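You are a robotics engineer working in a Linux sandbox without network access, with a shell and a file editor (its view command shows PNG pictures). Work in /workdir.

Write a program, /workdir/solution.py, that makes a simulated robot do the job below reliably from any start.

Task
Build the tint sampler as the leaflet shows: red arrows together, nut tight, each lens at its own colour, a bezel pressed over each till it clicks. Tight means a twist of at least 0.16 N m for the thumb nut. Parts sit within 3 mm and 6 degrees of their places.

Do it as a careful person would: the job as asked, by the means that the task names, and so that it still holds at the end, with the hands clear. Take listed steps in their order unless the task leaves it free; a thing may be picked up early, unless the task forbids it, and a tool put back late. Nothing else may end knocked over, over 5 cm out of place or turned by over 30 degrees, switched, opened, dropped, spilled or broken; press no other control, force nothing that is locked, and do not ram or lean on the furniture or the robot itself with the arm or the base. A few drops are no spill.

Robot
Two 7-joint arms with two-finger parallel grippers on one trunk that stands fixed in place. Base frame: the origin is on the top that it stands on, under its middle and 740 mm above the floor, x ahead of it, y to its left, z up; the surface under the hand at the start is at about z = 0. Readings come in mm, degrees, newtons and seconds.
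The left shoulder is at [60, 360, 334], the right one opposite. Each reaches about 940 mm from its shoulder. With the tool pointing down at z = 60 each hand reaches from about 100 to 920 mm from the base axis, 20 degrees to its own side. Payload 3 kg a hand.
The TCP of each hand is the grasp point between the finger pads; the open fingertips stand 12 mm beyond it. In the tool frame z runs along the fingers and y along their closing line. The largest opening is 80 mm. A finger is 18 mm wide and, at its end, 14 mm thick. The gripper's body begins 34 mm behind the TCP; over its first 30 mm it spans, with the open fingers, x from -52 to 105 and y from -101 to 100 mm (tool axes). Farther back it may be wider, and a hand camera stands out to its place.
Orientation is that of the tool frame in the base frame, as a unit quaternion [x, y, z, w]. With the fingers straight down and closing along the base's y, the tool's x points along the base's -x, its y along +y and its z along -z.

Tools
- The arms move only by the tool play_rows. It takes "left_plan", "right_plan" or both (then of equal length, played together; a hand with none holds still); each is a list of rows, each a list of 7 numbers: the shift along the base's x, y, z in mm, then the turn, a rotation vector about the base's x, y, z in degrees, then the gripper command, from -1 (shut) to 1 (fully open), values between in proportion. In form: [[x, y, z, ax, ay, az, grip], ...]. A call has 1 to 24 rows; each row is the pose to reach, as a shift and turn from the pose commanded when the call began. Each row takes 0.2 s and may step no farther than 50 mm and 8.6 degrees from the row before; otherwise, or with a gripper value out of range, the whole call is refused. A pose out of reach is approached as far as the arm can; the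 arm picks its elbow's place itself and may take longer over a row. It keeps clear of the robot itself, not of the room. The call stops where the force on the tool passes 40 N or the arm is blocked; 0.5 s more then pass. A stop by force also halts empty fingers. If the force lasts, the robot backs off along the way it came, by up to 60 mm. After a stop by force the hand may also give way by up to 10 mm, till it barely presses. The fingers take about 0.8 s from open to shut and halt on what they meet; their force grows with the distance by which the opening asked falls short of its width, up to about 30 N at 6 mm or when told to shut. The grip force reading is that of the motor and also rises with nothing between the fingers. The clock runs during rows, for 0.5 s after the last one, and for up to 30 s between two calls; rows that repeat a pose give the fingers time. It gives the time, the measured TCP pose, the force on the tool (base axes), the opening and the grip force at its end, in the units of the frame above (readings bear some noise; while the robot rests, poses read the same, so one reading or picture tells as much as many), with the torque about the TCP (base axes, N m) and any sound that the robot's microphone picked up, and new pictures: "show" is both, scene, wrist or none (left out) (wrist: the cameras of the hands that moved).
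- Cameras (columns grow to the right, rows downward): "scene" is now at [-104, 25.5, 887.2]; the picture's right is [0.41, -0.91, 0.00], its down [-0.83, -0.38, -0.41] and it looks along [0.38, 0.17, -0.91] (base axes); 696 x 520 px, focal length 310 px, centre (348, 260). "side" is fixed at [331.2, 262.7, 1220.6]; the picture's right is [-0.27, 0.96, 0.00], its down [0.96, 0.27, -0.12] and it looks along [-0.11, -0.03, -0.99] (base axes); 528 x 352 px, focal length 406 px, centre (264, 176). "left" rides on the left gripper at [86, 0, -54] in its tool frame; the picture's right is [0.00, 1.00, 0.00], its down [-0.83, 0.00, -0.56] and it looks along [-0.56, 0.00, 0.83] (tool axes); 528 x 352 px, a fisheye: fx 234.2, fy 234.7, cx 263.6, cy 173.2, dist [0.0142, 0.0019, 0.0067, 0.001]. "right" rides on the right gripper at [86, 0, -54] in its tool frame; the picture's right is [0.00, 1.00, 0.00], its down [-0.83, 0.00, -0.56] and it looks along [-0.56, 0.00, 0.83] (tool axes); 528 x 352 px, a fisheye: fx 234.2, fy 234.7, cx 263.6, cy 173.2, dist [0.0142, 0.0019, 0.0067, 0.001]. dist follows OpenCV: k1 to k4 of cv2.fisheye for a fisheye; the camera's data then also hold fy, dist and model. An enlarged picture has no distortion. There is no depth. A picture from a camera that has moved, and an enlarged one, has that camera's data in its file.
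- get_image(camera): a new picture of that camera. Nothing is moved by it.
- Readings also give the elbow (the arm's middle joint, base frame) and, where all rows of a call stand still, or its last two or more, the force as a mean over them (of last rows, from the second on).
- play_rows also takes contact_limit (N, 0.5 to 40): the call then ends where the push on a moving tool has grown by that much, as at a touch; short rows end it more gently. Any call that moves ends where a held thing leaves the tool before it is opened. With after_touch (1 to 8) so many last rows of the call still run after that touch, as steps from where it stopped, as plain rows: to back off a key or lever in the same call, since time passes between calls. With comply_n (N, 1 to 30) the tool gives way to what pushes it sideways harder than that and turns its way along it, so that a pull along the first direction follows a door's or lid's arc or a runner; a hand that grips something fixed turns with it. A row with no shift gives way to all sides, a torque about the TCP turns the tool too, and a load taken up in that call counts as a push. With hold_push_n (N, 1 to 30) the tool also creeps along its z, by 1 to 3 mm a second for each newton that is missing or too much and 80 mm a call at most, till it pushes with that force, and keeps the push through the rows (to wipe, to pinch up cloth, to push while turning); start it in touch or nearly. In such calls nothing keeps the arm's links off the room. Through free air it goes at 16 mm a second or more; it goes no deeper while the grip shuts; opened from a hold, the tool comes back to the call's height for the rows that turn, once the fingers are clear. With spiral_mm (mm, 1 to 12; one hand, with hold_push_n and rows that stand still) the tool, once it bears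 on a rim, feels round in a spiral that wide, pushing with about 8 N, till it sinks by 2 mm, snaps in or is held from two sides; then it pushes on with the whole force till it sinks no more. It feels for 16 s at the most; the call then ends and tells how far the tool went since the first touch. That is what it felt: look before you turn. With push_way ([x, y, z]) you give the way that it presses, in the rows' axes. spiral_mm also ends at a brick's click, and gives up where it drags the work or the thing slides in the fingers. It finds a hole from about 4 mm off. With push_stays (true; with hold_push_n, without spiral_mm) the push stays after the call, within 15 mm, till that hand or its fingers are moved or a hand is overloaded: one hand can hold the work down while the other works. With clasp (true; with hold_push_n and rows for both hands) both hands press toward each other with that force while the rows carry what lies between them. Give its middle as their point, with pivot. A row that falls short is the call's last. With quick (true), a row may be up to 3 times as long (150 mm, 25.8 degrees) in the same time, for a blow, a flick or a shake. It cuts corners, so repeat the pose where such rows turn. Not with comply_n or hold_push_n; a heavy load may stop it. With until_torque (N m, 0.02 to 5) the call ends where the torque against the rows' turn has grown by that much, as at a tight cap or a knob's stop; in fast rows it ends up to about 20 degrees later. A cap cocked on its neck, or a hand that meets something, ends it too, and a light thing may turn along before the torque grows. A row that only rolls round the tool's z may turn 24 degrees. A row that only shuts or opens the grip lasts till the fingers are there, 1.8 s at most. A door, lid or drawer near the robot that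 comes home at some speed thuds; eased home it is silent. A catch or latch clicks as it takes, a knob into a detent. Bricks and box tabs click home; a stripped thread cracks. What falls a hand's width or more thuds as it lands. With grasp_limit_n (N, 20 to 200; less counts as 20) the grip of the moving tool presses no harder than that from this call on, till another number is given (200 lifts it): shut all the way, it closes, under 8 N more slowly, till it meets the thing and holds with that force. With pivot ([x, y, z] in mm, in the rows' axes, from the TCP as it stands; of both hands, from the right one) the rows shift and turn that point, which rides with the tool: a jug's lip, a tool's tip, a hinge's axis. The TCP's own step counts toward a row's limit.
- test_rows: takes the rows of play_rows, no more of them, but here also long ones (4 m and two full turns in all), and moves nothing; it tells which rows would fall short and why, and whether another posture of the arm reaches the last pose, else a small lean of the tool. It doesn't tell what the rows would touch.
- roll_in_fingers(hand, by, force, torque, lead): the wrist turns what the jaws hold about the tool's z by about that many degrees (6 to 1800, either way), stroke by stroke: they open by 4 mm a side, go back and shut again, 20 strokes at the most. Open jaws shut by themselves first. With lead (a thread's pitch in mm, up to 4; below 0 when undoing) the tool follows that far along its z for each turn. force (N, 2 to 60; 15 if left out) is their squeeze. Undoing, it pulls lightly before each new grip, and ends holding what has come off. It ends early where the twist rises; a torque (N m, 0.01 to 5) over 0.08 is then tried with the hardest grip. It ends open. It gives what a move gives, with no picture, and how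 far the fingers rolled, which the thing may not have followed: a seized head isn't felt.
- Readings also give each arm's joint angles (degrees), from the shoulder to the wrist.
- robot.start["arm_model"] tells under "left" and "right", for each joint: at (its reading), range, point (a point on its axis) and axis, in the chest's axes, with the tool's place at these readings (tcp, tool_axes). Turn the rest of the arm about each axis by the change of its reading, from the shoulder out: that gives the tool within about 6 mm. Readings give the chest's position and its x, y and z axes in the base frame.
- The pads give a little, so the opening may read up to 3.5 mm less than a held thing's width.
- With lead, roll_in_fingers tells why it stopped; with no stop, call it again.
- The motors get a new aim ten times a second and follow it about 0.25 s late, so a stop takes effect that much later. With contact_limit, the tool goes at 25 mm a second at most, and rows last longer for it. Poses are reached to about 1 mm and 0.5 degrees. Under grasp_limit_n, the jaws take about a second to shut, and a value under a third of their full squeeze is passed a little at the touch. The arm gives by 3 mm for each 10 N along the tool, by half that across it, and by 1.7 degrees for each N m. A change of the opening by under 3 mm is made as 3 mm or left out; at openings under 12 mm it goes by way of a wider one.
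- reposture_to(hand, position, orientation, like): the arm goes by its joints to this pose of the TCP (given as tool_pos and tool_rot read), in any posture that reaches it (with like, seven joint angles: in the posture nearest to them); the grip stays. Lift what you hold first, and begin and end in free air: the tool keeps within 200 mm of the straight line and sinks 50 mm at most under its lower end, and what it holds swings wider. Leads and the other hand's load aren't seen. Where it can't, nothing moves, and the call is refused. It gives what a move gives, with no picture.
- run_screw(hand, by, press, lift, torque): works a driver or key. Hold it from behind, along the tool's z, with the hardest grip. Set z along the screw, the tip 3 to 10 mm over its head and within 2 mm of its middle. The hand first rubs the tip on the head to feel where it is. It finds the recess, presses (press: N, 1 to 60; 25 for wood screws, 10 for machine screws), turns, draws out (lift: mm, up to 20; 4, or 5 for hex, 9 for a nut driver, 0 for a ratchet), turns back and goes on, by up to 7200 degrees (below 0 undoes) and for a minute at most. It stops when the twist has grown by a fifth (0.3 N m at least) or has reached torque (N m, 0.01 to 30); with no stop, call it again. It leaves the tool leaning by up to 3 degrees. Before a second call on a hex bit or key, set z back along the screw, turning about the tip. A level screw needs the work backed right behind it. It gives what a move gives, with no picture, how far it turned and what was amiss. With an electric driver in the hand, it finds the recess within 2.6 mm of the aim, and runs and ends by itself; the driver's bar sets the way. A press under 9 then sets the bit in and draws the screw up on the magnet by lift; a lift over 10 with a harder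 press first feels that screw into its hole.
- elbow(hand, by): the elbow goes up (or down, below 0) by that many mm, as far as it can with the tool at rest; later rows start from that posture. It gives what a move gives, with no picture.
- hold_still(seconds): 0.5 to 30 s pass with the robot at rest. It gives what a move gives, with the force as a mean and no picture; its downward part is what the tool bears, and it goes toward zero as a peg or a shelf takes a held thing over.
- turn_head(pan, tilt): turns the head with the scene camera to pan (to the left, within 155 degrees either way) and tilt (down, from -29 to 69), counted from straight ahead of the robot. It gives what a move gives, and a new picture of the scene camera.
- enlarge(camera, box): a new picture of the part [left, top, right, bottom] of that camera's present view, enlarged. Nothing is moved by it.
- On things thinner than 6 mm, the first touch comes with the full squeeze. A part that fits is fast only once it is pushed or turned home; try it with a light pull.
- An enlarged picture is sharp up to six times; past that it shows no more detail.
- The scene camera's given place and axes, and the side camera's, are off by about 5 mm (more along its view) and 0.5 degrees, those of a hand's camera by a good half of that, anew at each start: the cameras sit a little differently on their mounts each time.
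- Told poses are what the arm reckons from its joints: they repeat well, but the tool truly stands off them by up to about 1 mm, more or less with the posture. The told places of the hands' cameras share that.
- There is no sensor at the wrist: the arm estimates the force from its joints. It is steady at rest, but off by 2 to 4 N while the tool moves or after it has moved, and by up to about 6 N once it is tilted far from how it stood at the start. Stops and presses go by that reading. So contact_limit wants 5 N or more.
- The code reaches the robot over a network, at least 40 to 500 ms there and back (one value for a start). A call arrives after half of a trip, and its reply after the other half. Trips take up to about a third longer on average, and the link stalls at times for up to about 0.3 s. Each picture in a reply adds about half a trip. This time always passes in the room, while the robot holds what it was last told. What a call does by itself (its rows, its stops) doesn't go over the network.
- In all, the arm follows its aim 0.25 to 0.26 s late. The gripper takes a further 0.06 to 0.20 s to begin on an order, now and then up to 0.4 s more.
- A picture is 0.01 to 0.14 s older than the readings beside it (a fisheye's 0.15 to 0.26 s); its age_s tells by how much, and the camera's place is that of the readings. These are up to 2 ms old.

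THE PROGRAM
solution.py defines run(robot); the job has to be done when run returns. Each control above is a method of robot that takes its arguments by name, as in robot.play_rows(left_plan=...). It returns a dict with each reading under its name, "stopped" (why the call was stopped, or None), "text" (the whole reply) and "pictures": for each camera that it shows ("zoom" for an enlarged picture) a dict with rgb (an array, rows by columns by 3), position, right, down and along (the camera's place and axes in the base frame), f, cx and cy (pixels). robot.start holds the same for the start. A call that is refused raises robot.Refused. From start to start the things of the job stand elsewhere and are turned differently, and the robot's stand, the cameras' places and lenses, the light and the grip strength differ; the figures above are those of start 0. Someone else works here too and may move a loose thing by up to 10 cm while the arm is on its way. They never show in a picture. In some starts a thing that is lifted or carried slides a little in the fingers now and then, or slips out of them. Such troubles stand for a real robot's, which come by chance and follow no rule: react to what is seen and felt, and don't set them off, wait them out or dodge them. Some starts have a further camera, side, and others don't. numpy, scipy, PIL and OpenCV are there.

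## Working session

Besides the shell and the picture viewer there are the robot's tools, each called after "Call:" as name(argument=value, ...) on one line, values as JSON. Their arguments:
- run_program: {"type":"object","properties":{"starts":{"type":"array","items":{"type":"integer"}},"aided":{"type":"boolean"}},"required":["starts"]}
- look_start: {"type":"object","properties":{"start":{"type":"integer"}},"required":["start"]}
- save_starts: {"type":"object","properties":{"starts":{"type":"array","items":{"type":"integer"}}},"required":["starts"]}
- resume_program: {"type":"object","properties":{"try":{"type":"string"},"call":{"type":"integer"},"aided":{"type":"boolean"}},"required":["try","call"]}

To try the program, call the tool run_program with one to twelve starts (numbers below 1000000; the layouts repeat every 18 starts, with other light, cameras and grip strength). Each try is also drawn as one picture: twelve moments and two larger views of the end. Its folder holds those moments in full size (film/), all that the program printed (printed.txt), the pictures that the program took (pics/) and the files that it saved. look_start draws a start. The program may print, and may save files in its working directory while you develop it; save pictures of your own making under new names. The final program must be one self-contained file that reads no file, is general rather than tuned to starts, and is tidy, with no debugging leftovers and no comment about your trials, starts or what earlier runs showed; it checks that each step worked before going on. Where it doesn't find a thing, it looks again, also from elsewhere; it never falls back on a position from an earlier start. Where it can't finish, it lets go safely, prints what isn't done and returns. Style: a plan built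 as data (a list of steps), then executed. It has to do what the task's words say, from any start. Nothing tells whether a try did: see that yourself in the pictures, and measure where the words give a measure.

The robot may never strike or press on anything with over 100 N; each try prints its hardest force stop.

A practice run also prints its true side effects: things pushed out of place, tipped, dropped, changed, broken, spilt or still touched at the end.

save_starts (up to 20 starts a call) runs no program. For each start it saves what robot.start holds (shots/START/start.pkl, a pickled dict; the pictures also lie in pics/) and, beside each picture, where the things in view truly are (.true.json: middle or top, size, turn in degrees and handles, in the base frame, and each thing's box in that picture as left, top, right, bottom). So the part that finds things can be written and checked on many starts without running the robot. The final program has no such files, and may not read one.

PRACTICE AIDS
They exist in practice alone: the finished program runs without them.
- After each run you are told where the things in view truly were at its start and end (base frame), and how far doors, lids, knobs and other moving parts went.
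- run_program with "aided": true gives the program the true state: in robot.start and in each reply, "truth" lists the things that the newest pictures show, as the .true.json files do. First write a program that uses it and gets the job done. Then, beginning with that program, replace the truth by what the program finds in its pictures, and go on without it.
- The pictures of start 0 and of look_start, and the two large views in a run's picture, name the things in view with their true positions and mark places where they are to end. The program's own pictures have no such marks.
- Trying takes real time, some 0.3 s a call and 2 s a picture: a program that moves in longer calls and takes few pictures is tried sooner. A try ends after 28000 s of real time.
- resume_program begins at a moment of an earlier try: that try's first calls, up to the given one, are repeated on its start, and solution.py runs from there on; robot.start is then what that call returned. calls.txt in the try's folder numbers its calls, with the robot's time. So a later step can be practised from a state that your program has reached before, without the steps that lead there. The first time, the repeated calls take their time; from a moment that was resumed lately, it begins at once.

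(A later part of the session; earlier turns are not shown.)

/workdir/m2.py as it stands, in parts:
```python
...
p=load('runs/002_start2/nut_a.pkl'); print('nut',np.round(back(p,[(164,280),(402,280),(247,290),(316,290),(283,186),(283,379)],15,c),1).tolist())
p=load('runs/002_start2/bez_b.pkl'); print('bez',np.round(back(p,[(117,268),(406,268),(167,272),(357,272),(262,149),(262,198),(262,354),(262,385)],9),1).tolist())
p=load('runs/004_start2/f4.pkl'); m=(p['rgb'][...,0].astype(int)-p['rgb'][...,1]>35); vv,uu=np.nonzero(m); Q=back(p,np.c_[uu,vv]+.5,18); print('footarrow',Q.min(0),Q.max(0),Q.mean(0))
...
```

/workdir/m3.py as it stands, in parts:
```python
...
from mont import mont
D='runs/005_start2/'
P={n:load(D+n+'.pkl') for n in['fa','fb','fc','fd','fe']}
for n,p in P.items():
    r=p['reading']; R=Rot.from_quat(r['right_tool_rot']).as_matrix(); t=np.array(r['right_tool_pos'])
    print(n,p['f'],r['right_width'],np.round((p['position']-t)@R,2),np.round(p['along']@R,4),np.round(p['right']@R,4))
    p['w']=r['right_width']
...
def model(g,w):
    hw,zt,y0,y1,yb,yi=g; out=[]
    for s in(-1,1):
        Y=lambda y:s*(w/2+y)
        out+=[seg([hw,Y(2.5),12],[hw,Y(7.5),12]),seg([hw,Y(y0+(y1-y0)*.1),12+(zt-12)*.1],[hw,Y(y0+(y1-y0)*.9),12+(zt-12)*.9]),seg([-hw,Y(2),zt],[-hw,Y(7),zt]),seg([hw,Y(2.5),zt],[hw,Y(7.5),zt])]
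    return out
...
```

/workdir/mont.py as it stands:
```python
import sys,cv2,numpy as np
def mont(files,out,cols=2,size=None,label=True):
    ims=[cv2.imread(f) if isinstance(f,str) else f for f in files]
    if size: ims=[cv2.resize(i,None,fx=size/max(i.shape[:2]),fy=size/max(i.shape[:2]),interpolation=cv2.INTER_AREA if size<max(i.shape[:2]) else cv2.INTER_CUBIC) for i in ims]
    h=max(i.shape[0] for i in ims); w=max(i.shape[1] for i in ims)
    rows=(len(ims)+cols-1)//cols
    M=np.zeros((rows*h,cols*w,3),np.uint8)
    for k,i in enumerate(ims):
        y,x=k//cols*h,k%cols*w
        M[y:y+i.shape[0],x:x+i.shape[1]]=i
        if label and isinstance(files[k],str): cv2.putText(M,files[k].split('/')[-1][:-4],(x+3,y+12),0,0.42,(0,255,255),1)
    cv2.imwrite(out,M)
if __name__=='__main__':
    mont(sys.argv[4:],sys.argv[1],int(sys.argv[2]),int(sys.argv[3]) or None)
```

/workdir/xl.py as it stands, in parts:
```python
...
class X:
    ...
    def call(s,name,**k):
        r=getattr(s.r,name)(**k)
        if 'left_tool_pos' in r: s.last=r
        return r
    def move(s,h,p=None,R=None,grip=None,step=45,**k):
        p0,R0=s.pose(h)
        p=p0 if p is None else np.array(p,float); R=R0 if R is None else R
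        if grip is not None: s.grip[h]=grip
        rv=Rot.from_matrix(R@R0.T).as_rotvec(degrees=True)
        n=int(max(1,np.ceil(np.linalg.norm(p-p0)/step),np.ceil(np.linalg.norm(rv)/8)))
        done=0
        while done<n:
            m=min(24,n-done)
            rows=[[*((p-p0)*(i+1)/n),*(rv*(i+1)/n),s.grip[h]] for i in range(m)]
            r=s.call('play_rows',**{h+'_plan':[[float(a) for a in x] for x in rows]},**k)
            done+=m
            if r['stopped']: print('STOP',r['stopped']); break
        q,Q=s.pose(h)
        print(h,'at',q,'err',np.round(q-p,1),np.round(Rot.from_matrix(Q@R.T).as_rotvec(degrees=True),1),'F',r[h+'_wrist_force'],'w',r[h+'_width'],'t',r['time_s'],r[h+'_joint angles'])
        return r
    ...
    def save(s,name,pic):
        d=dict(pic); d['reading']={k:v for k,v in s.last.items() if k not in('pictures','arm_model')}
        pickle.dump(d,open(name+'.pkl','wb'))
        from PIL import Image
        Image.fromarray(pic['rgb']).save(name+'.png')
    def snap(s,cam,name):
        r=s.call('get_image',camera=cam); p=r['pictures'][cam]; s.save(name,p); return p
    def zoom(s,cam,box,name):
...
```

View /workdir/v/a.png

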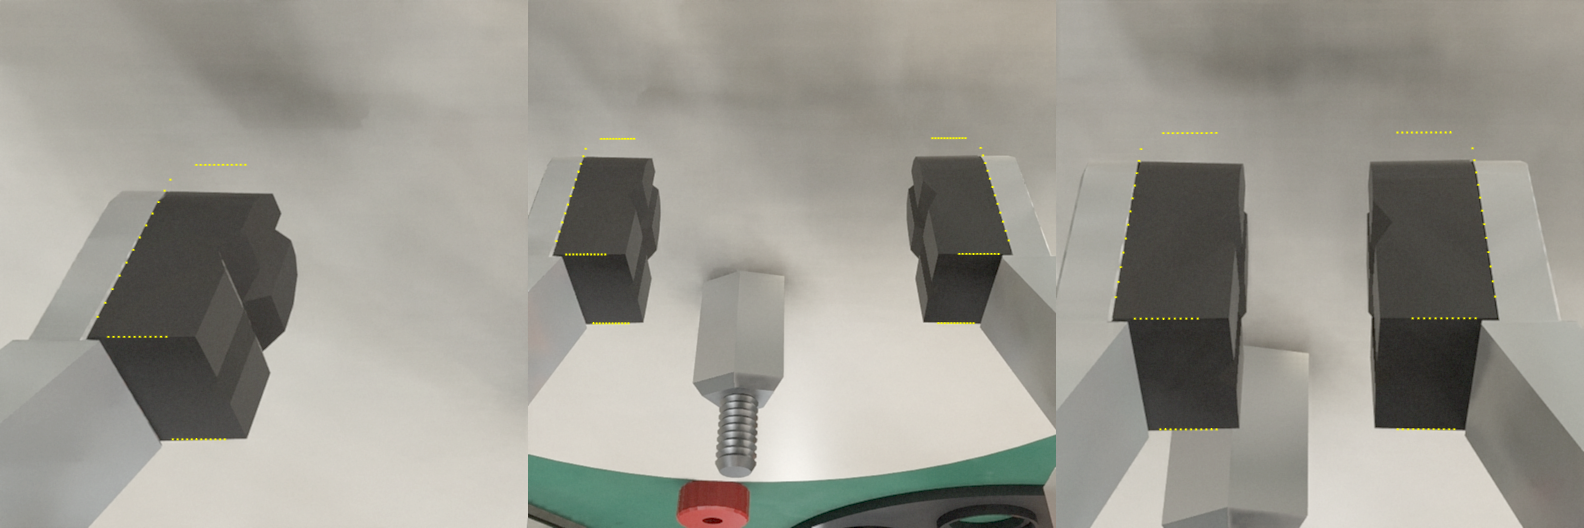

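```bash
mkdir -p /workdir/src; cd /workdir; cat > src/a_head.py <<'EOF'
"""Builds the tint sampler: wheel on the foot, thumb nut tight, eight lenses, eight bezels.

Lengths are in mm and angles in degrees, in the base frame unless a name says otherwise.
"""
from collections import namedtuple

import cv2
import numpy as np
from scipy.ndimage import gaussian_filter1d, map_coordinates, maximum_filter
from scipy.optimize import linear_sum_assignment
from scipy.spatial.transform import Rotation

# ---------------------------------------------------------------- poses

UP = np.array([0.0, 0.0, 1.0])


def turn(vector):
    """The rotation matrix of a rotation vector."""
    return Rotation.from_rotvec(np.array(vector, float), degrees=True).as_matrix()


def turn_of(matrix):
    return Rotation.from_matrix(matrix).as_rotvec(degrees=True)


def heading(degrees):
    """Level unit vectors at these angles from the x axis."""
    a = np.radians(degrees)
    return np.stack([np.cos(a), np.sin(a), np.zeros_like(a)], -1)


def bearing(vector):
    return np.degrees(np.arctan2(vector[..., 1], vector[..., 0]))


def wrap(degrees):
    return (degrees + 180.0) % 360.0 - 180.0


def apart(a, b):
    """The level distance between points."""
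    return np.linalg.norm((np.asarray(a) - b)[..., :2], axis=-1)


class Pose:
    """A frame: its origin p and its axes as the columns of R."""

    def __init__(self, p, R=np.eye(3)):
        self.p, self.R = np.array(p, float), np.array(R, float)

    def __matmul__(self, other):
        return Pose(self(other.p), self.R @ other.R)

    def __call__(self, points):
        return np.asarray(points, float) @ self.R.T + self.p

    def inverse(self):
        return Pose(-self.p @ self.R, self.R.T)

    def shifted(self, by):
        return Pose(self.p + by, self.R)

    def turned(self, by, about=None):
        about = self.p if about is None else about
        return Pose(about + turn(by) @ (self.p - about), turn(by) @ self.R)

    @property
    def yaw(self):
        return float(bearing(self.R[:, 0]))

    @property
    def tilt(self):
        return float(np.degrees(np.arccos(min(1.0, abs(self.R[2, 2])))))


def level(p, yaw=0.0):
    return Pose(p, turn(yaw * UP))


def pointing_down(p, yaw):
    """The tool with its fingers down and its camera looking along the heading yaw."""
    return Pose(p, turn(yaw * UP) @ np.diag([-1.0, 1.0, -1.0]))


EOF
cat > src/b_view.py <<'EOF'
# ---------------------------------------------------------------- pictures

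Outline = namedtuple("Outline", "points tangents")
Fit = namedtuple("Fit", "pose support")


def circle(x, y, z, radius, step=2.0):
    angles = np.linspace(0, 360, int(np.clip(2 * np.pi * radius / step, 24, 180)), endpoint=False)
    return Outline([x, y, z] + radius * heading(angles), heading(angles + 90))


def line(start, end, count=10):
    way = np.subtract(end, start)
    return Outline(np.linspace(start, end, count + 2)[1:-1], np.tile(way / np.linalg.norm(way), (count, 1)))


def joined(outlines):
    return Outline(*(np.vstack(arrays) for arrays in zip(*outlines)))


def in_sight(outline, eye, tubes):
    """The part of an outline that upright tubes (x, y, inner and outer radius, foot, top) don't hide."""
    points = outline.points
    slope = (eye - points)[:, :2] / (eye - points)[:, 2:]
    seen = np.ones(len(points), bool)
    for x, y, inner, outer, foot, top in tubes:
        start = points[:, :2] - [x, y]
        low, high = np.maximum(foot - points[:, 2], 0.3), top - points[:, 2]
        nearest = np.clip(-(start * slope).sum(1) / ((slope ** 2).sum(1) + 1e-9), low, high)
        radii = [np.linalg.norm(start + slope * rise[:, None], axis=1) for rise in (low, high, nearest)]
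        seen &= (high < low) | (np.max(radii, 0) < inner) | (np.min(radii, 0) > outer)
    return Outline(points[seen], outline.tangents[seen])


def told_camera(picture):
    axes = np.column_stack([picture["right"], picture["down"], picture["along"]])
    return Pose(picture["position"], Rotation.from_matrix(axes).as_matrix())


class View:
    """A picture with its camera, and a mask of the pixels that are worth looking at."""

    def __init__(self, picture, camera=None):
        self.rgb = np.asarray(picture["rgb"], np.float32)
        self.tones = np.log(self.rgb + 16)
        self.camera = camera or told_camera(picture)
        self.focal = np.array([picture["f"], picture.get("fy", picture["f"])])
        self.centre = np.array([picture["cx"], picture["cy"]])
        self.fisheye = picture.get("dist")
        self.size = np.array(self.rgb.shape[1::-1])
        self.open = np.ones(self.rgb.shape[:2], np.uint8)
        if self.fisheye is not None:
            rows, columns = np.indices(self.open.shape)
            self.open[np.hypot(columns - self.centre[0], rows - self.centre[1]) > 1.08 * self.focal[0]] = 0

    def project(self, points):
        local = (np.asarray(points, float) - self.camera.p) @ self.camera.R
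        if self.fisheye is None:
            return local[..., :2] / np.maximum(local[..., 2:], 1.0) * self.focal + self.centre
        off = np.linalg.norm(local[..., :2], axis=-1, keepdims=True) + 1e-9
        angle = np.arctan2(off, local[..., 2:])
        bent = angle * np.polyval([*self.fisheye[::-1], 1.0], angle ** 2)
        return local[..., :2] / off * bent * self.focal + self.centre

    def scale(self, points):
        """Pixels for each mm at these points."""
        return self.focal[0] / np.linalg.norm(np.asarray(points) - self.camera.p, axis=-1)

    def hide(self, points):
        """Masks the convex body with these corners."""
        hull = cv2.convexHull(np.clip(self.project(points), -8000, 8000).astype(np.int32))
        cv2.fillConvexPoly(self.open, hull, 0)

    def shows(self, pixels):
        inside = ((pixels > 3) & (pixels < self.size - 3)).all(-1)
        at = np.clip(pixels, 0, self.size - 1).astype(int)
        return inside & (self.open[at[..., 1], at[..., 0]] > 0)

    @staticmethod
    def sample(image, pixels):
        at = [pixels[..., 1] - 0.5, pixels[..., 0] - 0.5]
        return np.stack([map_coordinates(image[..., k], at, order=1, mode="nearest") for k in range(3)], -1)

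    def colours(self, points):
        """The colours at those of the points that are in the picture."""
        pixels = self.project(points)
        return self.sample(self.rgb, pixels[self.shows(pixels)])

    def trace(self, outline):
        """An outline in the picture: its pixels and their normals."""
        pixels = self.project(outline.points)
        along = self.project(outline.points + 0.1 * outline.tangents) - pixels
        along /= np.linalg.norm(along, axis=1, keepdims=True) + 1e-12
        return pixels, along[:, ::-1] * [1, -1]

    def edges(self, pixels, normals, reach):
        """The clearest edge within reach (pixels) across each point: its pixel and its strength."""
        steps = np.arange(-np.ceil(reach.max()) - 2, np.ceil(reach.max()) + 2.1, 0.5)
        across = pixels[:, None] + steps[:, None] * normals[:, None]
        along = normals[:, None, ::-1] * [1, -1]
        profiles = np.mean([self.sample(self.tones, across + k * along) for k in (-2.4, -1.2, 0, 1.2, 2.4)], 0)
        slope = np.linalg.norm(gaussian_filter1d(profiles, 1.8, axis=1, order=1, mode="nearest"), axis=2)
        before, here, after = slope[:, :-2], slope[:, 1:-1], slope[:, 2:]
        off = steps[1:-1] / reach[:, None]
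        merit = np.sqrt(here) * (here >= before) * (here > after) * (np.abs(off) <= 1) * (1 - 0.5 * off ** 2)
        rows, best = np.arange(len(pixels)), merit.argmax(1)
        before, here, after = before[rows, best], here[rows, best], after[rows, best]
        shift = steps[1:-1][best] + 0.25 * (before - after) / np.minimum(before - 2 * here + after, -1e-9)
        found = merit[rows, best] > 0
        return pixels + (shift * found)[:, None] * normals, here * found

    def fit(self, outline, guess, spread, reaches, start=None):
        """Moves a pose till its outline lies on the picture's edges.

        spread holds the expected errors of the guess: three shifts and three turns in its own axes.
        The support is the share of the visible outline that has an edge right on it.
        """
        def moved(change):
            return guess @ Pose(change[:3], turn(change[3:]))

        offset = guess.inverse() @ (start or guess)
        change, support = np.r_[offset.p, turn_of(offset.R)], 0.0
        for reach in reaches:
            pose = moved(change)
            pixels, normals = self.trace(Outline(pose(outline.points), outline.tangents @ pose.R.T))
            scale = self.scale(pose(outline.points))
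            width = np.maximum(reach * scale, 1.5)
            seen = self.shows(pixels + normals * width[:, None]) & self.shows(pixels - normals * width[:, None])
            if seen.sum() < 12:
                return Fit(guess, 0.0)
            points, normals, width = outline.points[seen], normals[seen], width[seen]
            edges, strength = self.edges(pixels[seen], normals, width)
            trust = np.clip((strength - 0.006) / 0.02, 0, 1)

            def misses(change):
                return ((self.project(moved(change)(points)) - edges) * normals).sum(1)

            for _ in range(4):
                miss = misses(change)
                slopes = np.column_stack([(misses(change + 0.01 * e) - miss) / 0.01 for e in np.eye(6)])
                weight = 0.25 * trust / (1 + (miss / (0.3 * width)) ** 2) ** 2
                stiffness = np.diag(1 / np.square(spread))
                change = change - np.linalg.solve(slopes.T @ (slopes * weight[:, None]) + stiffness,
                                                  slopes.T @ (miss * weight) + stiffness @ change)
            support = np.mean((trust > 0.2) & (np.abs(misses(change)) < 0.8))
        return Fit(moved(change), float(support))

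    def slide(self, outline, guess, reach, step):
        """The pose, shifted in its own plane by up to reach, whose outline runs along most edges."""
        thin = slice(None, None, max(1, len(outline.points) // 150))
        points = guess(outline.points[thin])
        normals = self.trace(Outline(points, outline.tangents[thin] @ guess.R.T))[1]
        field = edge_field(self.tones, max(1.0, 0.5 * step * self.scale(guess.p)))
        grid = np.arange(-reach, reach + 0.01, step)
        shifts = np.stack(np.meshgrid(grid, grid, [0.0]), -1).reshape(-1, 3) @ guess.R.T
        pixels = self.project(points + shifts[:, None])
        at = np.clip(pixels, 0, self.size - 1).astype(int)
        facing = (normals[:, 0] - 1j * normals[:, 1]) ** 2
        scores = ((field[at[..., 1], at[..., 0]] * facing).real * self.shows(pixels)).sum(1)
        return guess.shifted(shifts[scores.argmax()])


def edge_field(tones, blur):
    """Edge directions as complex numbers of doubled angle: size 1 on a clear edge, 0 on a plain face."""
    smooth = cv2.GaussianBlur(tones, (0, 0), blur)
    slope = (cv2.Sobel(smooth, cv2.CV_32F, 1, 0) + 1j * cv2.Sobel(smooth, cv2.CV_32F, 0, 1)) * blur / 8
    return (slope ** 2).sum(2) / ((np.abs(slope) ** 2).sum(2) + 0.04 ** 2)


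EOF
cat > dev.py <<'EOF'
import pickle, json, glob, os
from mont import mont
for _f in sorted(glob.glob('/workdir/src/[a-y]_*.py')): exec(compile(open(_f).read(),_f,'exec'))
def load(f):
    if f.endswith('.pkl'): return pickle.load(open(f,'rb'))
    d=json.load(open(f[:-4]+'.json')); d['rgb']=cv2.imread(f)[...,::-1].copy(); return d
def show(view,*outs,k=1,gam=.7,mask=False):
    im=((view.rgb[...,::-1]/255.)**gam*255).astype(np.uint8)
    if mask: im[view.open==0]//=2
    im=cv2.resize(im,None,fx=k,fy=k,interpolation=cv2.INTER_CUBIC)
    for P,col in zip(outs,[(0,255,255),(255,255,0),(0,0,255),(255,0,255)]*9):
        for u in view.project(P):
            if np.all(np.abs(u)<5000): cv2.circle(im,tuple(np.round((u*k-.5)*16).astype(int)),8,col,-1,cv2.LINE_AA,4)
    return im
np.set_printoptions(precision=2,suppress=True,linewidth=160)
EOF
cat > m4.py <<'EOF'
from dev import *
from scipy.optimize import least_squares
NOM=Pose([86,0,-54],np.column_stack([[0,1,0],np.cross([-.5602,0,.8284],[0,1,0]),[-.5602,0,.8284]])); NOM.R=Rotation.from_matrix(NOM.R).as_matrix()
def pads(w,ze=8.7):
    o=[]
    for s in(-1,1):
        a,b,c=s*(w/2+2.2),s*(w/2+7.5),s*(w/2+9.33)
        o+=[line([8.64,a,ze],[8.64,b,ze]),line([8.64,a,-6.55],[8.64,b,-6.55]),line([-8.64,a,-6.55],[-8.64,b,-6.55]),line([8.64,c,-6],[8.64,c,8],20)]
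    return joined(o)
D='runs/005_start2/'
for ze in(8.4,8.7,9):
  for n in('fc','fd'):
    p=load(D+n+'.pkl'); v=View(p,NOM); f=v.fit(pads(p['reading']['right_width'],ze),Pose([0,0,0]),[2,2,2,.3,.3,.3],[3,2,1,.5,.3])
    print(ze,n,f.pose.p,turn_of(f.pose.R),f.support)
p=load(D+'fd.pkl'); v=View(p,NOM); f=v.fit(pads(40.2),Pose([0,0,0]),[2,2,2,.3,.3,.3],[3,2,1,.5,.3])
MT=f.pose.inverse()@NOM
r=p['reading']; told=Pose(r['right_tool_pos'],Rotation.from_quat(r['right_tool_rot']).as_matrix()).inverse()@told_camera(p)
fix=told.inverse()@MT
def V(f): p=load(f); return View(p,told_camera(p)@fix)
def shape_fit(views,poses,model,g,reaches,sg):
    g=np.array(g,float); g0=g.copy(); x=np.zeros((len(views),3))
    for reach in reaches:
        obs=[]
        for v,ps,xi in zip(views,poses,x):
            o,tubes=model(g); eye=ps.shifted(xi).inverse()(v.camera.p); idx=in_sight(Outline(o.points,np.arange(len(o.points))),eye,tubes).tangents
            P=ps.shifted(xi)(o.points[idx]); U,N=v.trace(Outline(P,o.tangents[idx]@ps.R.T)); E,s=v.edges(U,N,np.maximum(2,reach*v.scale(P))); ok=(s>.012)&v.shows(U)
            obs.append((idx[ok],E[ok],N[ok]))
        def res(q):
            o=model(q[:len(g)])[0]; X=q[len(g):].reshape(-1,3)
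            return np.concatenate([((v.project(ps.shifted(xi)(o.points[i]))-E)*N).sum(1) for v,ps,xi,(i,E,N) in zip(views,poses,X,obs)]+[(q[:len(g)]-g0)/sg*.5,(X*[.3,.3,2]).ravel()])
        r=least_squares(res,np.r_[g,x.ravel()],loss='cauchy',f_scale=.5); g=r.x[:len(g)]; x=r.x[len(g):].reshape(-1,3)
    print('g',g,'x',x.tolist().__repr__()[:0],x.ravel(),np.median(np.abs(r.fun)))
    return [show(v,ps.shifted(xi)(in_sight(model(g)[0],ps.shifted(xi).inverse()(v.camera.p),model(g)[1]).points)) for v,ps,xi in zip(views,poses,x)]
def C(z,r,n=90): a=np.linspace(0,360,n,endpoint=False); return Outline([0,0,z]+r*heading(a),heading(a+90))
ims=[]
ims+=shape_fit([V(D+'l0.pkl'),V(D+'l1.pkl'),V(D+'l2.pkl')],[level([300,-15,20])]*3,lambda g:(joined([C(0,g[0]),C(g[1],g[0])]),[(0,0,-1,g[0],0,g[1])]),[20,4.5],[2,1,.6,.4],[1,1])[1:2]
ims+=shape_fit([V(D+'b0.pkl'),V('runs/002_start2/bez_b.pkl'),V('runs/004_start2/b1.pkl')],[level([399,-107,0])]*3,lambda g:(joined([C(0,g[0]),C(g[1],g[0]),C(g[3],g[2]),C(g[4],g[2])]),[(0,0,g[2],g[0],g[4],g[1]),(0,0,24,g[0],0,g[1])]),[26.4,8,17.5,9,6],[1.5,1,.6,.4],[1,1,1,1,1])[::2]
mont(ims,'v/a.png',3)
EOF
python3 m4.py
```

```text
8.4 fc [-0.84 -0.37 -0.48] [ 0.05  0.02 -0.03] 1.0
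8.4 fd [-0.93 -0.48 -0.42] [ 0.04 -0.04 -0.  ] 0.86
8.7 fc [-0.85 -0.36 -0.49] [ 0.05  0.01 -0.01] 0.92
8.7 fd [-0.94 -0.48 -0.43] [ 0.04 -0.05 -0.03] 0.96
9 fc [-0.84 -0.37 -0.48] [ 0.05  0.02 -0.02] 0.8
9 fd [-0.94 -0.48 -0.43] [ 0.04 -0.05 -0.01] 0.8
g [20.12  4.49] x  [-0.97  0.37 -0.06 -0.26  0.79  1.02  0.14  0.6   1.  ] 0.1796025623732474
g [26.56  8.26 17.38  8.98  5.64] x  [-0.19  0.9   0.13  0.17  2.05 -0.12 -0.7  -0.26  0.63] 0.26886727375041874
```

View /workdir/v/a.png

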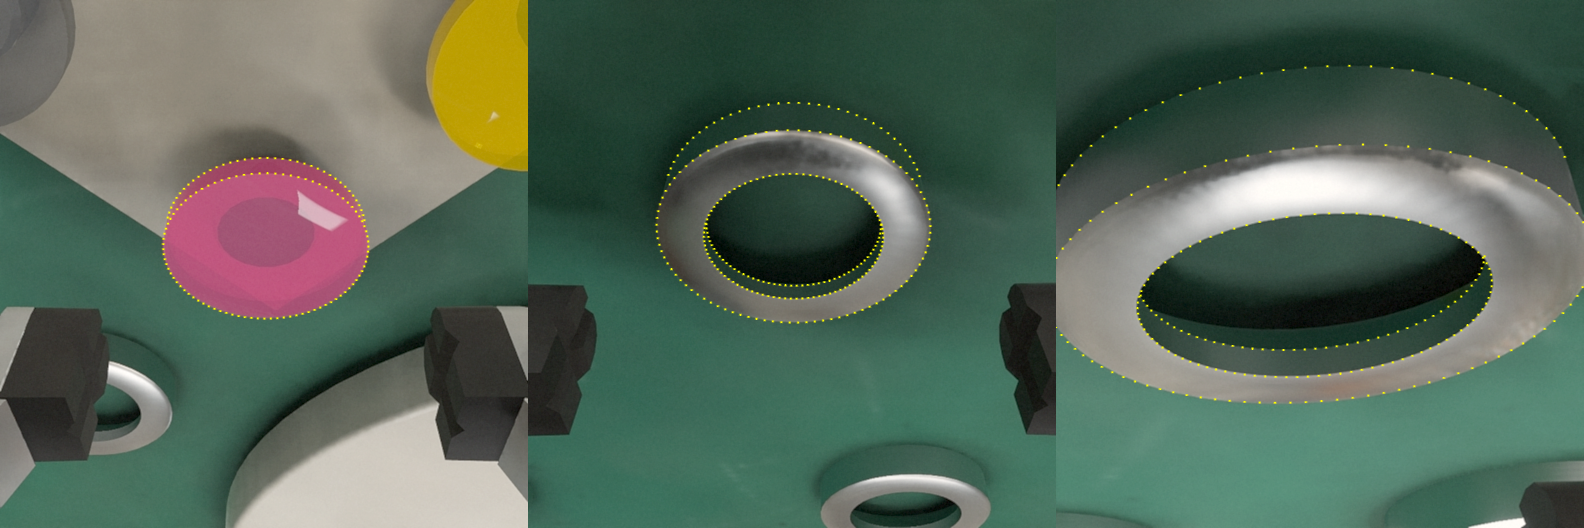

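```bash
cd /workdir; cat > src/c_parts.py <<'EOF'
# ---------------------------------------------------------------- the parts
# Each part's frame stands in the middle of its underside; the x axis points at the red arrow.

FOOT_RADIUS, FOOT_TOP, STUD_TOP, PITCH = 125.0, 22.0, 58.0, 1.25
WHEEL_RADIUS, PLATE, RIM_TOP, HUB_RADIUS, HUB_TOP = 112.0, 4.0, 8.0, 16.4, 24.0
NUT_RADIUS, NUT_HEIGHT = 14.9, 15.0
LENS_RADIUS, LENS_EDGE, PEG_TOP = 20.0, 4.5, 20.0
BEZEL_RADIUS, BEZEL_HOLE, BEZEL_WALL, BEZEL_TOP = 26.5, 17.4, 8.25, 9.0
POCKET_ANGLES = 22.5 + 45.0 * np.arange(8)
POCKETS = 80.0 * heading(POCKET_ANGLES) + PLATE * UP
DOTS = 32.0 * heading(POCKET_ANGLES) + PLATE * UP

Shape = namedtuple("Shape", "outline tubes radius height")


def pocket_tubes(x, y):
    return [(x, y, 17.3, 23.0, 0.0, PLATE), (x, y, 20.45, 23.0, PLATE, RIM_TOP)]


def pocket_edges(x, y):
    return [circle(x, y, z, radius, 4.0) for z, radius in
            ((0.0, 17.3), (PLATE, 17.3), (RIM_TOP, 20.45), (RIM_TOP, 23.0))]


def wheel_shape(filled=(), nut=False):
    """The wheel, without the edges of the pockets that hold something."""
    edges = [circle(*dot, 7.6) for dot in DOTS] + [circle(0, 0, z, WHEEL_RADIUS, 4.0) for z in (0.0, PLATE)]
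    tubes = [(0, 0, -1, HUB_RADIUS, PLATE, HUB_TOP + NUT_HEIGHT * nut), (0, 0, 104, WHEEL_RADIUS, 0.0, PLATE)]
    for index, (x, y, _) in enumerate(POCKETS):
        if index in filled:
            tubes.append((x, y, -1, BEZEL_RADIUS, PLATE, PLATE + BEZEL_TOP))
        else:
            tubes += pocket_tubes(x, y)
            edges += pocket_edges(x, y)
    return Shape(joined(edges), tubes, WHEEL_RADIUS, PLATE)


def foot_shape():
    edges = [circle(0, 0, z, FOOT_RADIUS, 4.0) for z in (0.0, FOOT_TOP)]
    return Shape(joined(edges), [(0, 0, -1, FOOT_RADIUS, 0.0, FOOT_TOP)], FOOT_RADIUS, FOOT_TOP)


def ring_shape(radius, wall, hole=None, top=None, lip=None):
    edges = [circle(0, 0, z, radius, 1.0) for z in (0.0, wall)]
    edges += [circle(0, 0, z, hole, 1.0) for z in (top, lip) if z is not None]
    return Shape(joined(edges), [(0, 0, hole or -1, radius, 0.0, wall)], radius, wall)


SHAPES = {
    "foot": foot_shape(),
    "wheel": wheel_shape(),
    "nut": ring_shape(NUT_RADIUS, NUT_HEIGHT, 4.3, NUT_HEIGHT),
    "lens": ring_shape(LENS_RADIUS, LENS_EDGE),
    "bezel": ring_shape(BEZEL_RADIUS, BEZEL_WALL, BEZEL_HOLE, BEZEL_TOP, 5.7),
}


def visible(shape, pose, view):
    return in_sight(shape.outline, pose.inverse()(view.camera.p), shape.tubes)


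def envelope(pose, radius, height):
    """Points round the foot and the top of a cylinder."""
    ring = radius * heading(np.arange(0, 360, 30))
    return pose(np.vstack([ring, ring + height * UP]))


EOF
cat > src/e_arm.py <<'EOF'
# ---------------------------------------------------------------- the arms

TIP = 12.0  # from the grasp point to the fingertips
ROW_SHIFT, ROW_TURN, ROWS = 45.0, 8.0, 24
FULL_OPENING = 80.0


def spin(axis, degrees):
    """Rotation matrices about one axis by each of the angles."""
    cross = np.cross(np.eye(3), axis)
    a = np.radians(degrees)[:, None, None]
    return np.eye(3) + np.sin(a) * cross + (1 - np.cos(a)) * (cross @ cross)


class Chain:
    """An arm's kinematics, for many postures at once."""

    def __init__(self, model, chest):
        self.zero, self.range = np.array(model["at"]), np.array(model["range"])
        self.points = chest(model["point"])
        self.axes = np.array(model["axis"]) @ chest.R.T
        self.axes /= np.linalg.norm(self.axes, axis=1, keepdims=True)
        self.tool = chest @ Pose(model["tcp"], Rotation.from_matrix(np.transpose(model["tool_axes"])).as_matrix())
        self.shoulder = self.points[0]

    def forward(self, postures):
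        """The joints' points and axes, and the tool's place and axes."""
        R, p = np.tile(np.eye(3), (len(postures), 1, 1)), np.zeros((len(postures), 3))
        points, axes = [], []
        for point, axis, change in zip(self.points, self.axes, (postures - self.zero).T):
            points.append(R @ point + p)
            axes.append(R @ axis)
            R = R @ spin(axis, change)
            p = points[-1] - R @ point
        return np.stack(points, 1), np.stack(axes, 1), R @ self.tool.p + p, R @ self.tool.R

    def slack(self, postures):
        """How far each joint is from its nearer end."""
        return np.minimum(postures - self.range[:, 0], self.range[:, 1] - postures)

    def solve(self, places, turns, postures, rounds=40):
        """Postures near the given ones that put the tool at these poses, and which of them do."""
        postures = np.array(postures, float)
        for remaining in range(rounds, -1, -1):
            points, axes, p, R = self.forward(postures)
            miss = np.hstack([(places - p) / 300, Rotation.from_matrix(turns @ R.transpose(0, 2, 1)).as_rotvec()])
            if not remaining:
                break
            J = np.concatenate([np.cross(axes, p[:, None] - points) / 300, axes], 2).transpose(0, 2, 1)
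            inward = np.sign(self.range.mean(1) - postures)
            ease = 0.004 * inward * np.maximum(0, 15 - self.slack(postures)) * (remaining > 6)
            gram = J @ J.transpose(0, 2, 1) + 0.001 * np.eye(6)
            step = ease + (J.transpose(0, 2, 1) @ np.linalg.solve(gram, miss[..., None] - J @ ease[..., None]))[..., 0]
            step /= np.maximum(1, np.abs(step).max(1, keepdims=True) / 0.35)
            postures = np.clip(postures + np.degrees(step), self.range[:, 0] + 1.5, self.range[:, 1] - 1.5)
        return postures, np.linalg.norm(miss, axis=1) < 0.002


class Link:
    """The line to the robot; it keeps the newest readings."""

    def __init__(self, robot):
        self.robot, self.readings = robot, robot.start

    def __call__(self, control, **arguments):
        reply = getattr(self.robot, control)(**arguments)
        if "left_tool_pos" in reply:
            self.readings = reply
        return reply


def pad_edges(opening):
    """The edges of the black finger pads that the hand's camera sees, in the tool's frame."""
    edges = []
    for side in (-1, 1):
        inner, outer, seam = side * (opening / 2 + np.array([2.2, 7.5, 9.33]))
        edges += [line([x, inner, z], [x, outer, z]) for x, z in ((8.64, 8.5), (8.64, -6.55), (-8.64, -6.55))]
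        edges.append(line([8.64, seam, -6], [8.64, seam, 8], 20))
    return joined(edges)


def box(xs, ys, zs):
    return np.array([[x, y, z] for x in xs for y in ys for z in zs], float)


class Hand:
    """One arm with its gripper and its camera."""

    def __init__(self, link, name):
        self.link, self.name = link, name
        start = link.robot.start
        self.chain = Chain(start["arm_model"][name], Pose(start["chest position"], np.transpose(start["chest axes"])))
        self.lens = start["pictures"][name]
        self.told_mount = self.pose.inverse() @ told_camera(self.lens)
        self.mount = self.told_mount
        self.aim, self.aim_doubt = self.pose, 0.2
        self.opening = FULL_OPENING

    def reading(self, name):
        return np.array(self.link.readings[f"{self.name}_{name}"], float)

    @property
    def pose(self):
        return Pose(self.reading("tool_pos"), Rotation.from_quat(self.reading("tool_rot")).as_matrix())

    @property
    def posture(self):
        return self.reading("joint angles")

    @property
    def width(self):
        return float(self.reading("width"))

    def lose_aim(self):
        """After a stop the commanded pose is known only from the measured one."""
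        self.aim, self.aim_doubt = self.pose, 1.0

    def rows(self, poses):
        grip = float(np.clip(2 * self.opening / FULL_OPENING - 1, -1, 1))
        return [[*map(float, pose.p - self.aim.p), *map(float, turn_of(pose.R @ self.aim.R.T)), grip]
                for pose in poses]

    def play(self, poses, **options):
        """Plays one row for each pose; gives the last reply."""
        for first in range(0, len(poses), ROWS):
            part = poses[first:first + ROWS]
            reply = self.link("play_rows", **{f"{self.name}_plan": self.rows(part)}, **options)
            if reply["stopped"] or "hold_push_n" in options:
                self.lose_aim()
                break
            self.aim = part[-1]
        return reply

    def way(self, goal, step=ROW_SHIFT, start=None):
        """The poses along the straight way to a goal."""
        start = start or self.aim
        shift, twist = goal.p - start.p, turn_of(goal.R @ start.R.T)
        count = int(np.ceil(max(np.linalg.norm(shift) / step, np.linalg.norm(twist) / ROW_TURN, 1)))
        return [start.shifted(shift * k / count).turned(twist * k / count) for k in range(1, count + 1)]

    def move(self, goal, step=ROW_SHIFT, rest=0, **options):
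        return self.play(self.way(goal, step) + [goal] * rest, **options)

    def open_to(self, opening, **options):
        self.opening = opening
        return self.play([self.aim] * 2, **options)

    def repose(self, goal, posture):
        reply = self.link("reposture_to", hand=self.name, position=goal.p.tolist(), like=np.asarray(posture).tolist(),
                          orientation=Rotation.from_matrix(goal.R).as_quat().tolist())
        self.aim, self.aim_doubt = goal, 0.0
        return reply

    def look(self, points=None):
        """A picture, enlarged to show these points if there are any, with the fingers masked."""
        if points is None:
            picture = self.link("get_image", camera=self.name)["pictures"][self.name]
        else:
            picture = enlarged(self.link, self.name, View(self.lens, self.pose @ self.mount), points)
        view = View(picture)
        view.tool = view.camera @ self.told_mount.inverse()
        view.camera = view.tool @ self.mount
        for side in (-1, 1):
            pad = side * (self.width / 2 + np.array([-0.5, 15.0]))
            view.hide(view.tool(box((-9.5, 9.5), pad, (-7, 10))))
            view.hide(view.tool(np.vstack([box((-10, 10), pad + side * 6, (-6,)),
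                                           box((-11, 11), pad + side * 14, (-24,)),
                                           box((-11, 11), pad + side * np.array([-1, 14]), (-36,))])))
        for y in range(-100, 100, 20):
            view.hide(view.tool(box((0, 34), (y, y + 21), (-33, -50))))
        return view

    def calibrate(self):
        """Finds where the camera really sits from its view of the finger pads."""
        pads = pad_edges(self.width)
        view = self.look(self.pose(box((-12, 12), np.array([-1, 1]) * (self.width / 2 + 16), (-12, 16))))
        view.open[:] = 1
        fits = [view.fit(pads, view.tool, [3, 3, 3, 0.3, 0.3, 0.3], [2, 1, 0.5, 0.3], view.tool.shifted(view.tool.R @ shift))
                for shift in box((-3, 0, 3), (-3, 0, 3), (-3, 0, 3))]
        best = max(fits, key=lambda fit: fit.support)
        if best.support > 0.6:
            self.mount = best.pose.inverse() @ view.camera
        return best.support


def enlarged(link, camera, whole, points):
    """An enlarged picture of that part of a camera's whole view where the points are."""
    pixels = np.clip(whole.project(points), 0, whole.size)
    middle = (pixels.min(0) + pixels.max(0)) / 2
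    half = np.minimum(max(np.ptp(pixels, axis=0).max() / 2, whole.size[0] / 12), whole.size / 2)
    middle = np.clip(middle, half, whole.size - half)
    corners = [int(v) for v in (*(middle - half), *(middle + half))]
    return link("enlarge", camera=camera, box=corners)["pictures"]["zoom"]


EOF
cat > xcommon.py <<'EOF'
import sys; sys.path.insert(0,'/workdir')
from dev import *
def snap(name,view,*outs,**k):
    cv2.imwrite(name+'.png',show(view,*outs,**k)); pickle.dump(view.__dict__,open(name+'.pkl','wb'))
def lv(f):
    v=View.__new__(View); v.__dict__=pickle.load(open(f,'rb')); return v
def go(h,goal):
    q=h.posture; seeds=np.tile(q,(3,1)); seeds[:,6]=[-150,-45,60]
    Q,ok=h.chain.solve(np.tile(goal.p,(3,1)),np.tile(goal.R,(3,1,1)),seeds)
    k=np.argmax(ok*1000+h.chain.slack(Q)[:,6]); t=h.link.readings['time_s']
    r=h.repose(goal,Q[k]); st(h,'go dt=%.1f dq=%.0f likeerr=%.0f'%(r['time_s']-t,np.abs(q-Q[k]).max(),np.abs(h.posture-Q[k]).max()),r)
def st(h,tag,r=None):
    extra={k:v for k,v in (r or {}).items() if not k.startswith(('left_','right_','chest','head','left joints','right joints')) and k not in('text','pictures','time_s','truth') and v is not None}
    print(tag,'t',h.link.readings['time_s'],'at',h.pose.p,'e',h.pose.p-h.aim.p,'F',h.reading('wrist_force'),'Tz',h.reading('wrist_torque')[2],'w',h.width,extra or '')
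def pf(tag,f): print(tag,f.pose.p,'yaw %.2f'%f.pose.yaw,'tilt',f.pose.R[:2,2]*57.3,'sup %.2f'%f.support)
def fitp(view,shape,guess,spread,slide=0,reaches=(2,1,.6,.4),name=None):
    o=visible(shape,guess,view); start=view.slide(o,guess,slide,1.) if slide else guess
    o=visible(shape,start,view)
    f=view.fit(o,start,spread,reaches)
    if name: pf(name,f); snap(name,view,f.pose(o.points),mask=True)
    return f
EOF
cat > solution.py <<'EOF'
exec(open('/workdir/xcommon.py').read())
def run(robot):
    link=Link(robot); L=Hand(link,'left'); R=Hand(link,'right')
    go(L,pointing_down([400,500,200],0))
    go(R,pointing_down([340,180,85],60)); R.move(R.aim,rest=2)
    print('cal',R.calibrate(),R.mount.p,R.told_mount.p)
    foot=level([340,180,0],180)
    fitp(R.look(envelope(foot,125,22)),SHAPES['foot'],foot,[3,3,2,.3,.3,.1],4,name='footR')
    snap('postR',R.look(envelope(foot.shifted(20*UP),15,40)))
    go(R,pointing_down([400,-150,250],0))
    go(L,pointing_down([340,180,85],-60)); L.move(L.aim,rest=2)
    print('cal',L.calibrate(),L.mount.p,L.told_mount.p)
    foot=fitp(L.look(envelope(foot,125,22)),SHAPES['foot'],foot,[3,3,2,.3,.3,.1],4,name='footL').pose
    snap('postL',L.look(envelope(foot.shifted(20*UP),15,40)))
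    L.move(L.aim.shifted(50*UP))
    wheel=level([403,507,0],89)
    go(L,pointing_down([403,507,130],-70)); L.move(L.aim,rest=2)
    wheel=fitp(L.look(envelope(wheel,112,8)),SHAPES['wheel'],wheel,[3,3,2,.3,.3,2],4,name='wheel0').pose
    L.opening=55; L.move(pointing_down(wheel.p*[1,1,0]+60*UP,-70),rest=2)
    wheel=fitp(L.look(envelope(wheel,70,8)),SHAPES['wheel'],wheel,[3,3,2,.3,.3,2],name='wheel1').pose
    st(L,'down',L.move(pointing_down(wheel.p+20*UP,-70),20,contact_limit=8))
    st(L,'shut',L.open_to(0)); held=L.pose.inverse()@wheel
    st(L,'lift',L.move(L.aim.shifted(75*UP),20,rest=2))
    goal=level(foot.p*[1,1,0]+75*UP,180)@held.inverse()
    st(L,'over',L.move(goal,30,rest=3))
    v=L.look(envelope(L.pose@held,60,8)); f=fitp(v,SHAPES['wheel'],v.tool@held,[2,2,2,2,2,2],name='wheel2'); held=v.tool.inverse()@f.pose; print(held.p)
    goal=level(foot.p*[1,1,0]+62*UP,180)@held.inverse()
    st(L,'pre',L.move(goal,10,rest=1))
    st(L,'ins',L.move(goal.shifted(-41*UP),2,contact_limit=10))
    v=L.look(envelope(L.pose@held,60,8)); f=fitp(v,SHAPES['wheel'],v.tool@held,[2,2,2,2,2,2],name='wheel3')
    st(L,'open',L.open_to(50)); L.move(L.aim.shifted(60*UP),rest=2)
    wheel=level(foot.p+22*UP,180)
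    wheel=fitp(L.look(envelope(wheel,112,8)),SHAPES['wheel'],wheel,[3,3,2,.3,.3,2],name='wheel4').pose
    nut=level([455,336,0]); go(L,pointing_down([455,336,100],0)); L.move(pointing_down([455,336,55],0),rest=2)
    nut=fitp(L.look(envelope(nut,25,15)),SHAPES['nut'],nut,[3,3,1,.3,.3,.1],4,name='nut0').pose
    L.move(pointing_down(nut.p+17*UP,0),20,contact_limit=8); st(L,'shut',L.open_to(0)); held=L.pose.inverse()@nut
    L.move(L.aim.shifted(85*UP)); go(L,pointing_down(wheel.p+85*UP,-30)); L.move(L.aim,rest=2)
    v=L.look(envelope(L.pose@held,25,15)); f=fitp(v,SHAPES['nut'],v.tool@held,[2,1,2,2,2,.1],name='nut1'); held=v.tool.inverse()@f.pose; print(held.p)
    v=L.look(envelope(wheel,60,8)); v.hide(envelope(v.tool@held,16,15)); wheel=fitp(v,SHAPES['wheel'],wheel,[3,3,2,.3,.3,2],name='wheel5').pose
    goal=pointing_down(wheel.p+(STUD_TOP-FOOT_TOP+3)*UP-L.aim.R@held.p,-30)
    st(L,'pre',L.move(goal,10,rest=1))
    st(L,'touch',L.move(goal.shifted(-10*UP),.7,contact_limit=6))
    snap('nut2',L.look(envelope(L.pose@held,25,15)))
    for i in range(4):
        r=link('roll_in_fingers',hand='left',by=1080,lead=1.25,force=15,torque=0.22); st(L,'roll',r)
        snap(f'nut3_{i}',L.look(envelope(L.pose@held,40,15)))
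        if 'twist' in r['text']: break
EOF
```

```text
(no output)
```

Call:
run_program(starts=[2])

```text
start 2: the program ran to its end; ended at 230 s after 50 calls; force stops 2, the hardest at 68 N; side effects: none; picture: runs/006_start2/film.png
truly, at the start (base frame, mm): sampler foot middle [340.0, 180.0, 29.0], turned -90.0 degrees; lens wheel middle [403.0, 507.0, 12.0], turned 179.0 degrees; tinted lens disc middle [300.0, -85.0, 23.0], turned -90.0 degrees; tinted lens disc middle [227.0, -151.0, 23.0], turned -88.0 degrees; tinted lens disc middle [301.0, -226.0, 23.0], turned -88.0 degrees; tinted lens disc middle [238.0, -11.0, 23.0], turned -113.0 degrees; tinted lens disc middle [227.0, -228.0, 23.0], turned -94.0 degrees; tinted lens disc middle [296.0, -158.0, 23.0], turned -81.0 degrees; tinted lens disc middle [230.0, -85.0, 23.0], turned -99.0 degrees; tinted lens disc middle [300.0, -15.0, 23.0], turned -90.0 degrees; thumb nut middle [455.0, 336.0, 8.0], turned -85.0 degrees; bezel ring middle [399.0, 6.0, 5.0], turned -5.0 degrees; bezel ring middle [129.0, 68.0, 5.0], turned -114.0 degrees; bezel ring middle [401.0, -324.0, 5.0], turned 94.0 degrees; bezel ring middle [399.0, -107.0, 5.0], turned 165.0 degrees; bezel ring middle [490.0, -15.0, 5.0], turned 155.0 degrees
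truly, at the end (base frame, mm): sampler foot middle [320.0, 202.0, 29.0], turned -132.0 degrees; lens wheel middle [320.0, 202.0, 34.0], turned -133.0 degrees; tinted lens disc middle [300.0, -85.0, 23.0], turned -90.0 degrees; tinted lens disc middle [227.0, -151.0, 23.0], turned -88.0 degrees; tinted lens disc middle [301.0, -226.0, 23.0], turned -88.0 degrees; tinted lens disc middle [238.0, -11.0, 23.0], turned -113.0 degrees; tinted lens disc middle [227.0, -228.0, 23.0], turned -94.0 degrees; tinted lens disc middle [296.0, -158.0, 23.0], turned -81.0 degrees; tinted lens disc middle [230.0, -85.0, 23.0], turned -99.0 degrees; tinted lens disc middle [300.0, -15.0, 23.0], turned -90.0 degrees; thumb nut middle [320.0, 202.0, 54.0], turned -155.0 degrees; bezel ring middle [399.0, 6.0, 5.0], turned -5.0 degrees; bezel ring middle [129.0, 68.0, 5.0], turned -114.0 degrees; bezel ring middle [401.0, -324.0, 5.0], turned 94.0 degrees; bezel ring middle [399.0, -107.0, 5.0], turned 165.0 degrees; bezel ring middle [490.0, -15.0, 5.0], turned 155.0 degrees
got", 'stopped in row 11 (left hand)': "the force on the tool changed by as much as was asked; the commanded pose now lies on the row's line, as far along as the tool got"}
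wheel3 [340.15 181.99  46.61] yaw 179.87 tilt [0.13 0.11] sup 0.26
open t 42.2 at [340.6 181.4  66.3] e [ 0.1 -0.1  0. ] F [-1.1  1.  -1.9] Tz 0.23 w 49.5 
wheel4 [340.24 181.86  23.13] yaw 179.93 tilt [ 0.01 -0.  ] sup 0.22
go dt=2.8 dq=58 likeerr=3 t 46.6 at [455.  336.3  99.8] e [ 0.   0.3 -0.2] F [ 1.   0.1 -1.7] Tz 0.18 w 49.5 
nut0 [455.79 335.05  -0.57] yaw -0.00 tilt [0.07 0.01] sup 0.35
shut t 52.4 at [455.6 335.2  16.3] e [-0.19  0.15 -0.13] F [0.  0.4 0.8] Tz 0.44 w 28.9 
go dt=2.2 dq=43 likeerr=1 t 55.7 at [339.8 181.8 108.4] e [-0.44 -0.06  0.27] F [ 0.5 -0.1 -1.6] Tz 0.14 w 28.9 
nut1 [339.99 182.62  92.63] yaw -30.01 tilt [ 0.4  -0.21] sup 0.34
[ 0.38 -0.   15.83]
wheel5 [339.83 180.57  22.92] yaw 179.30 tilt [ 0.03 -0.06] sup 0.50
pre t 59.8 at [339.6 180.5  77.9] e [-0.56  0.12  0.15] F [ 0.7 -0.7  0.4] Tz 0.08 w 28.9 
touch t 63.1 at [339.8 179.6  70.3] e [0. 0. 0.] F [ 1.  -2.2 -1.1] Tz 0.27 w 28.9 {'stopped': "stopped in row 12 (left hand): the force on the tool changed by as much as was asked; the commanded pose now lies on the row's line, as far along as the tool got", 'stopped in row 12 (left hand)': "the force on the tool changed by as much as was asked; the commanded pose now lies on the row's line, as far along as the tool got"}
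roll t 104.9 at [324.4 188.4  67. ] e [-15.4   8.8  -3.3] F [-1.7  4.9  1.9] Tz 0.14 w 28.5 {'stopped': 'the force on the tool passed its limit at 52 N (the readings are from after the stop); the commanded pose is now the measured one', 'stops so far': '1, the hardest at 52 N', 'fingers rolled': 635.0, 'strokes': 5}
roll t 109.8 at [315.8 199.5  69.2] e [-24.   19.9  -1.1] F [ -0.5   1.1 -16.9] Tz 0.22 w 28.5 {'stopped': 'the force on the tool passed its limit at 68 N (the readings are from after the stop); the commanded pose is now the measured one', 'stops so far': '2, the hardest at 68 N', 'fingers rolled': 41.0, 'strokes': 1}
roll t 172.5 at [323.9 200.6  63.1] e [-15.9  21.   -7.2] F [-0.2  1.4  0.2] Tz 0.16 w 44.9 {'stops so far': '2, the hardest at 68 N', 'fingers rolled': 920.0, 'strokes': 6}
roll t 229.6 at [320.3 201.5  61.6] e [-19.5  21.9  -8.7] F [-0.4  0.3  0.9] Tz 0.19 w 44.9 {'stopped': 'the twist at the wrist rose to the torque asked for', 'stops so far': '2, the hardest at 68 N', 'fingers rolled': 584.0, 'strokes': 6}
```

```bash
cd /workdir; ls src runs; cd runs/006_start2; head -22 printed.txt | cut -c1-190; python3 ../../mont.py ../../v/b.png 4 400 footR.png postL.png wheel1.png wheel2.png wheel4.png nut0.png nut1.png nut2.png nut3_0.png nut3_1.png nut3_2.png nut3_3.png
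```

```text
runs:
002_start2
003_start2
003_start9
004_start2
005_start2
006_start2

src:
a_head.py
b_view.py
c_parts.py
e_arm.py
go dt=2.5 dq=52 likeerr=1 t 2.5 at [399.6 499.9 200.3] e [-0.4 -0.1  0.3] F [-0.6 -0.4 -0.4] Tz 0.36 w 80.0 
go dt=2.9 dq=38 likeerr=1 t 5.4 at [339.6 179.9  85.4] e [-0.4 -0.1  0.4] F [-0.2 -0.4  0.3] Tz 0.01 w 80.0 
cal 0.98 [ 86.98   0.34 -53.33] [ 84.31  -0.1  -53.73]
footR [340.11 178.06   0.54] yaw -180.00 tilt [ 0.07 -0.1 ] sup 1.00
go dt=4.9 dq=52 likeerr=1 t 11.6 at [ 400.8 -150.4  250.1] e [ 0.8 -0.4  0.1] F [-0.3  1.2  0.2] Tz 0.03 w 80.0 
go dt=2.6 dq=55 likeerr=6 t 14.2 at [339.6 180.1  84.3] e [-0.4  0.1 -0.7] F [ 1.5  3.4 -0.4] Tz 0.25 w 80.0 
cal 0.87 [ 83.99  -2.02 -54.18] [ 84.9   -0.36 -53.7 ]
footL [340.32 182.02   1.32] yaw 180.00 tilt [-0.01 -0.14] sup 1.00
go dt=2.7 dq=57 likeerr=2 t 21.0 at [403.2 507.2 130.1] e [0.2 0.2 0.1] F [ 0.4  0.4 -0.1] Tz 0.04 w 80.0 
wheel0 [403.85 510.73   2.1 ] yaw 88.94 tilt [ 0.06 -0.19] sup 0.53
wheel1 [404.11 509.38   1.22] yaw 88.88 tilt [ 0.08 -0.28] sup 0.37
down t 27.9 at [404.1 509.2  21.4] e [-0.01 -0.18  0.18] F [-0.2  0.8  0.1] Tz 0.49 w 55.0 
shut t 29.6 at [404.  509.   21.3] e [-0.11 -0.38  0.08] F [-0.3 -0.3 -0.2] Tz 0.45 w 33.5 
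lift t 31.5 at [403.3 509.5  96.1] e [-0.81  0.12 -0.12] F [ 1.1  0.6 -2.1] Tz 0.04 w 33.5 
over t 35.4 at [340.3 181.6  94.7] e [-0.31 -0.28 -0.38] F [-1.2  0.9 -2.9] Tz 0.29 w 33.5 
wheel2 [340.1  181.39  74.97] yaw 179.47 tilt [-0.1   0.47] sup 0.21
[ 0.27  0.34 19.7 ]
pre t 37.3 at [340.1 181.4  81.3] e [-0.54 -0.22 -0.4 ] F [ 0.1  2.  -2.4] Tz 0.35 w 33.5 
ins t 40.2 at [340.5 181.5  66.3] e [0. 0. 0.] F [-1.8  0.3 -3.1] Tz 0.25 w 33.5 {'stopped': "stopped in row 11 (left hand): the force on the tool changed by as much as was asked; the comman
wheel3 [340.15 181.99  46.61] yaw 179.87 tilt [0.13 0.11] sup 0.26
open t 42.2 at [340.6 181.4  66.3] e [ 0.1 -0.1  0. ] F [-1.1  1.  -1.9] Tz 0.23 w 49.5 
wheel4 [340.24 181.86  23.13] yaw 179.93 tilt [ 0.01 -0.  ] sup 0.22
```

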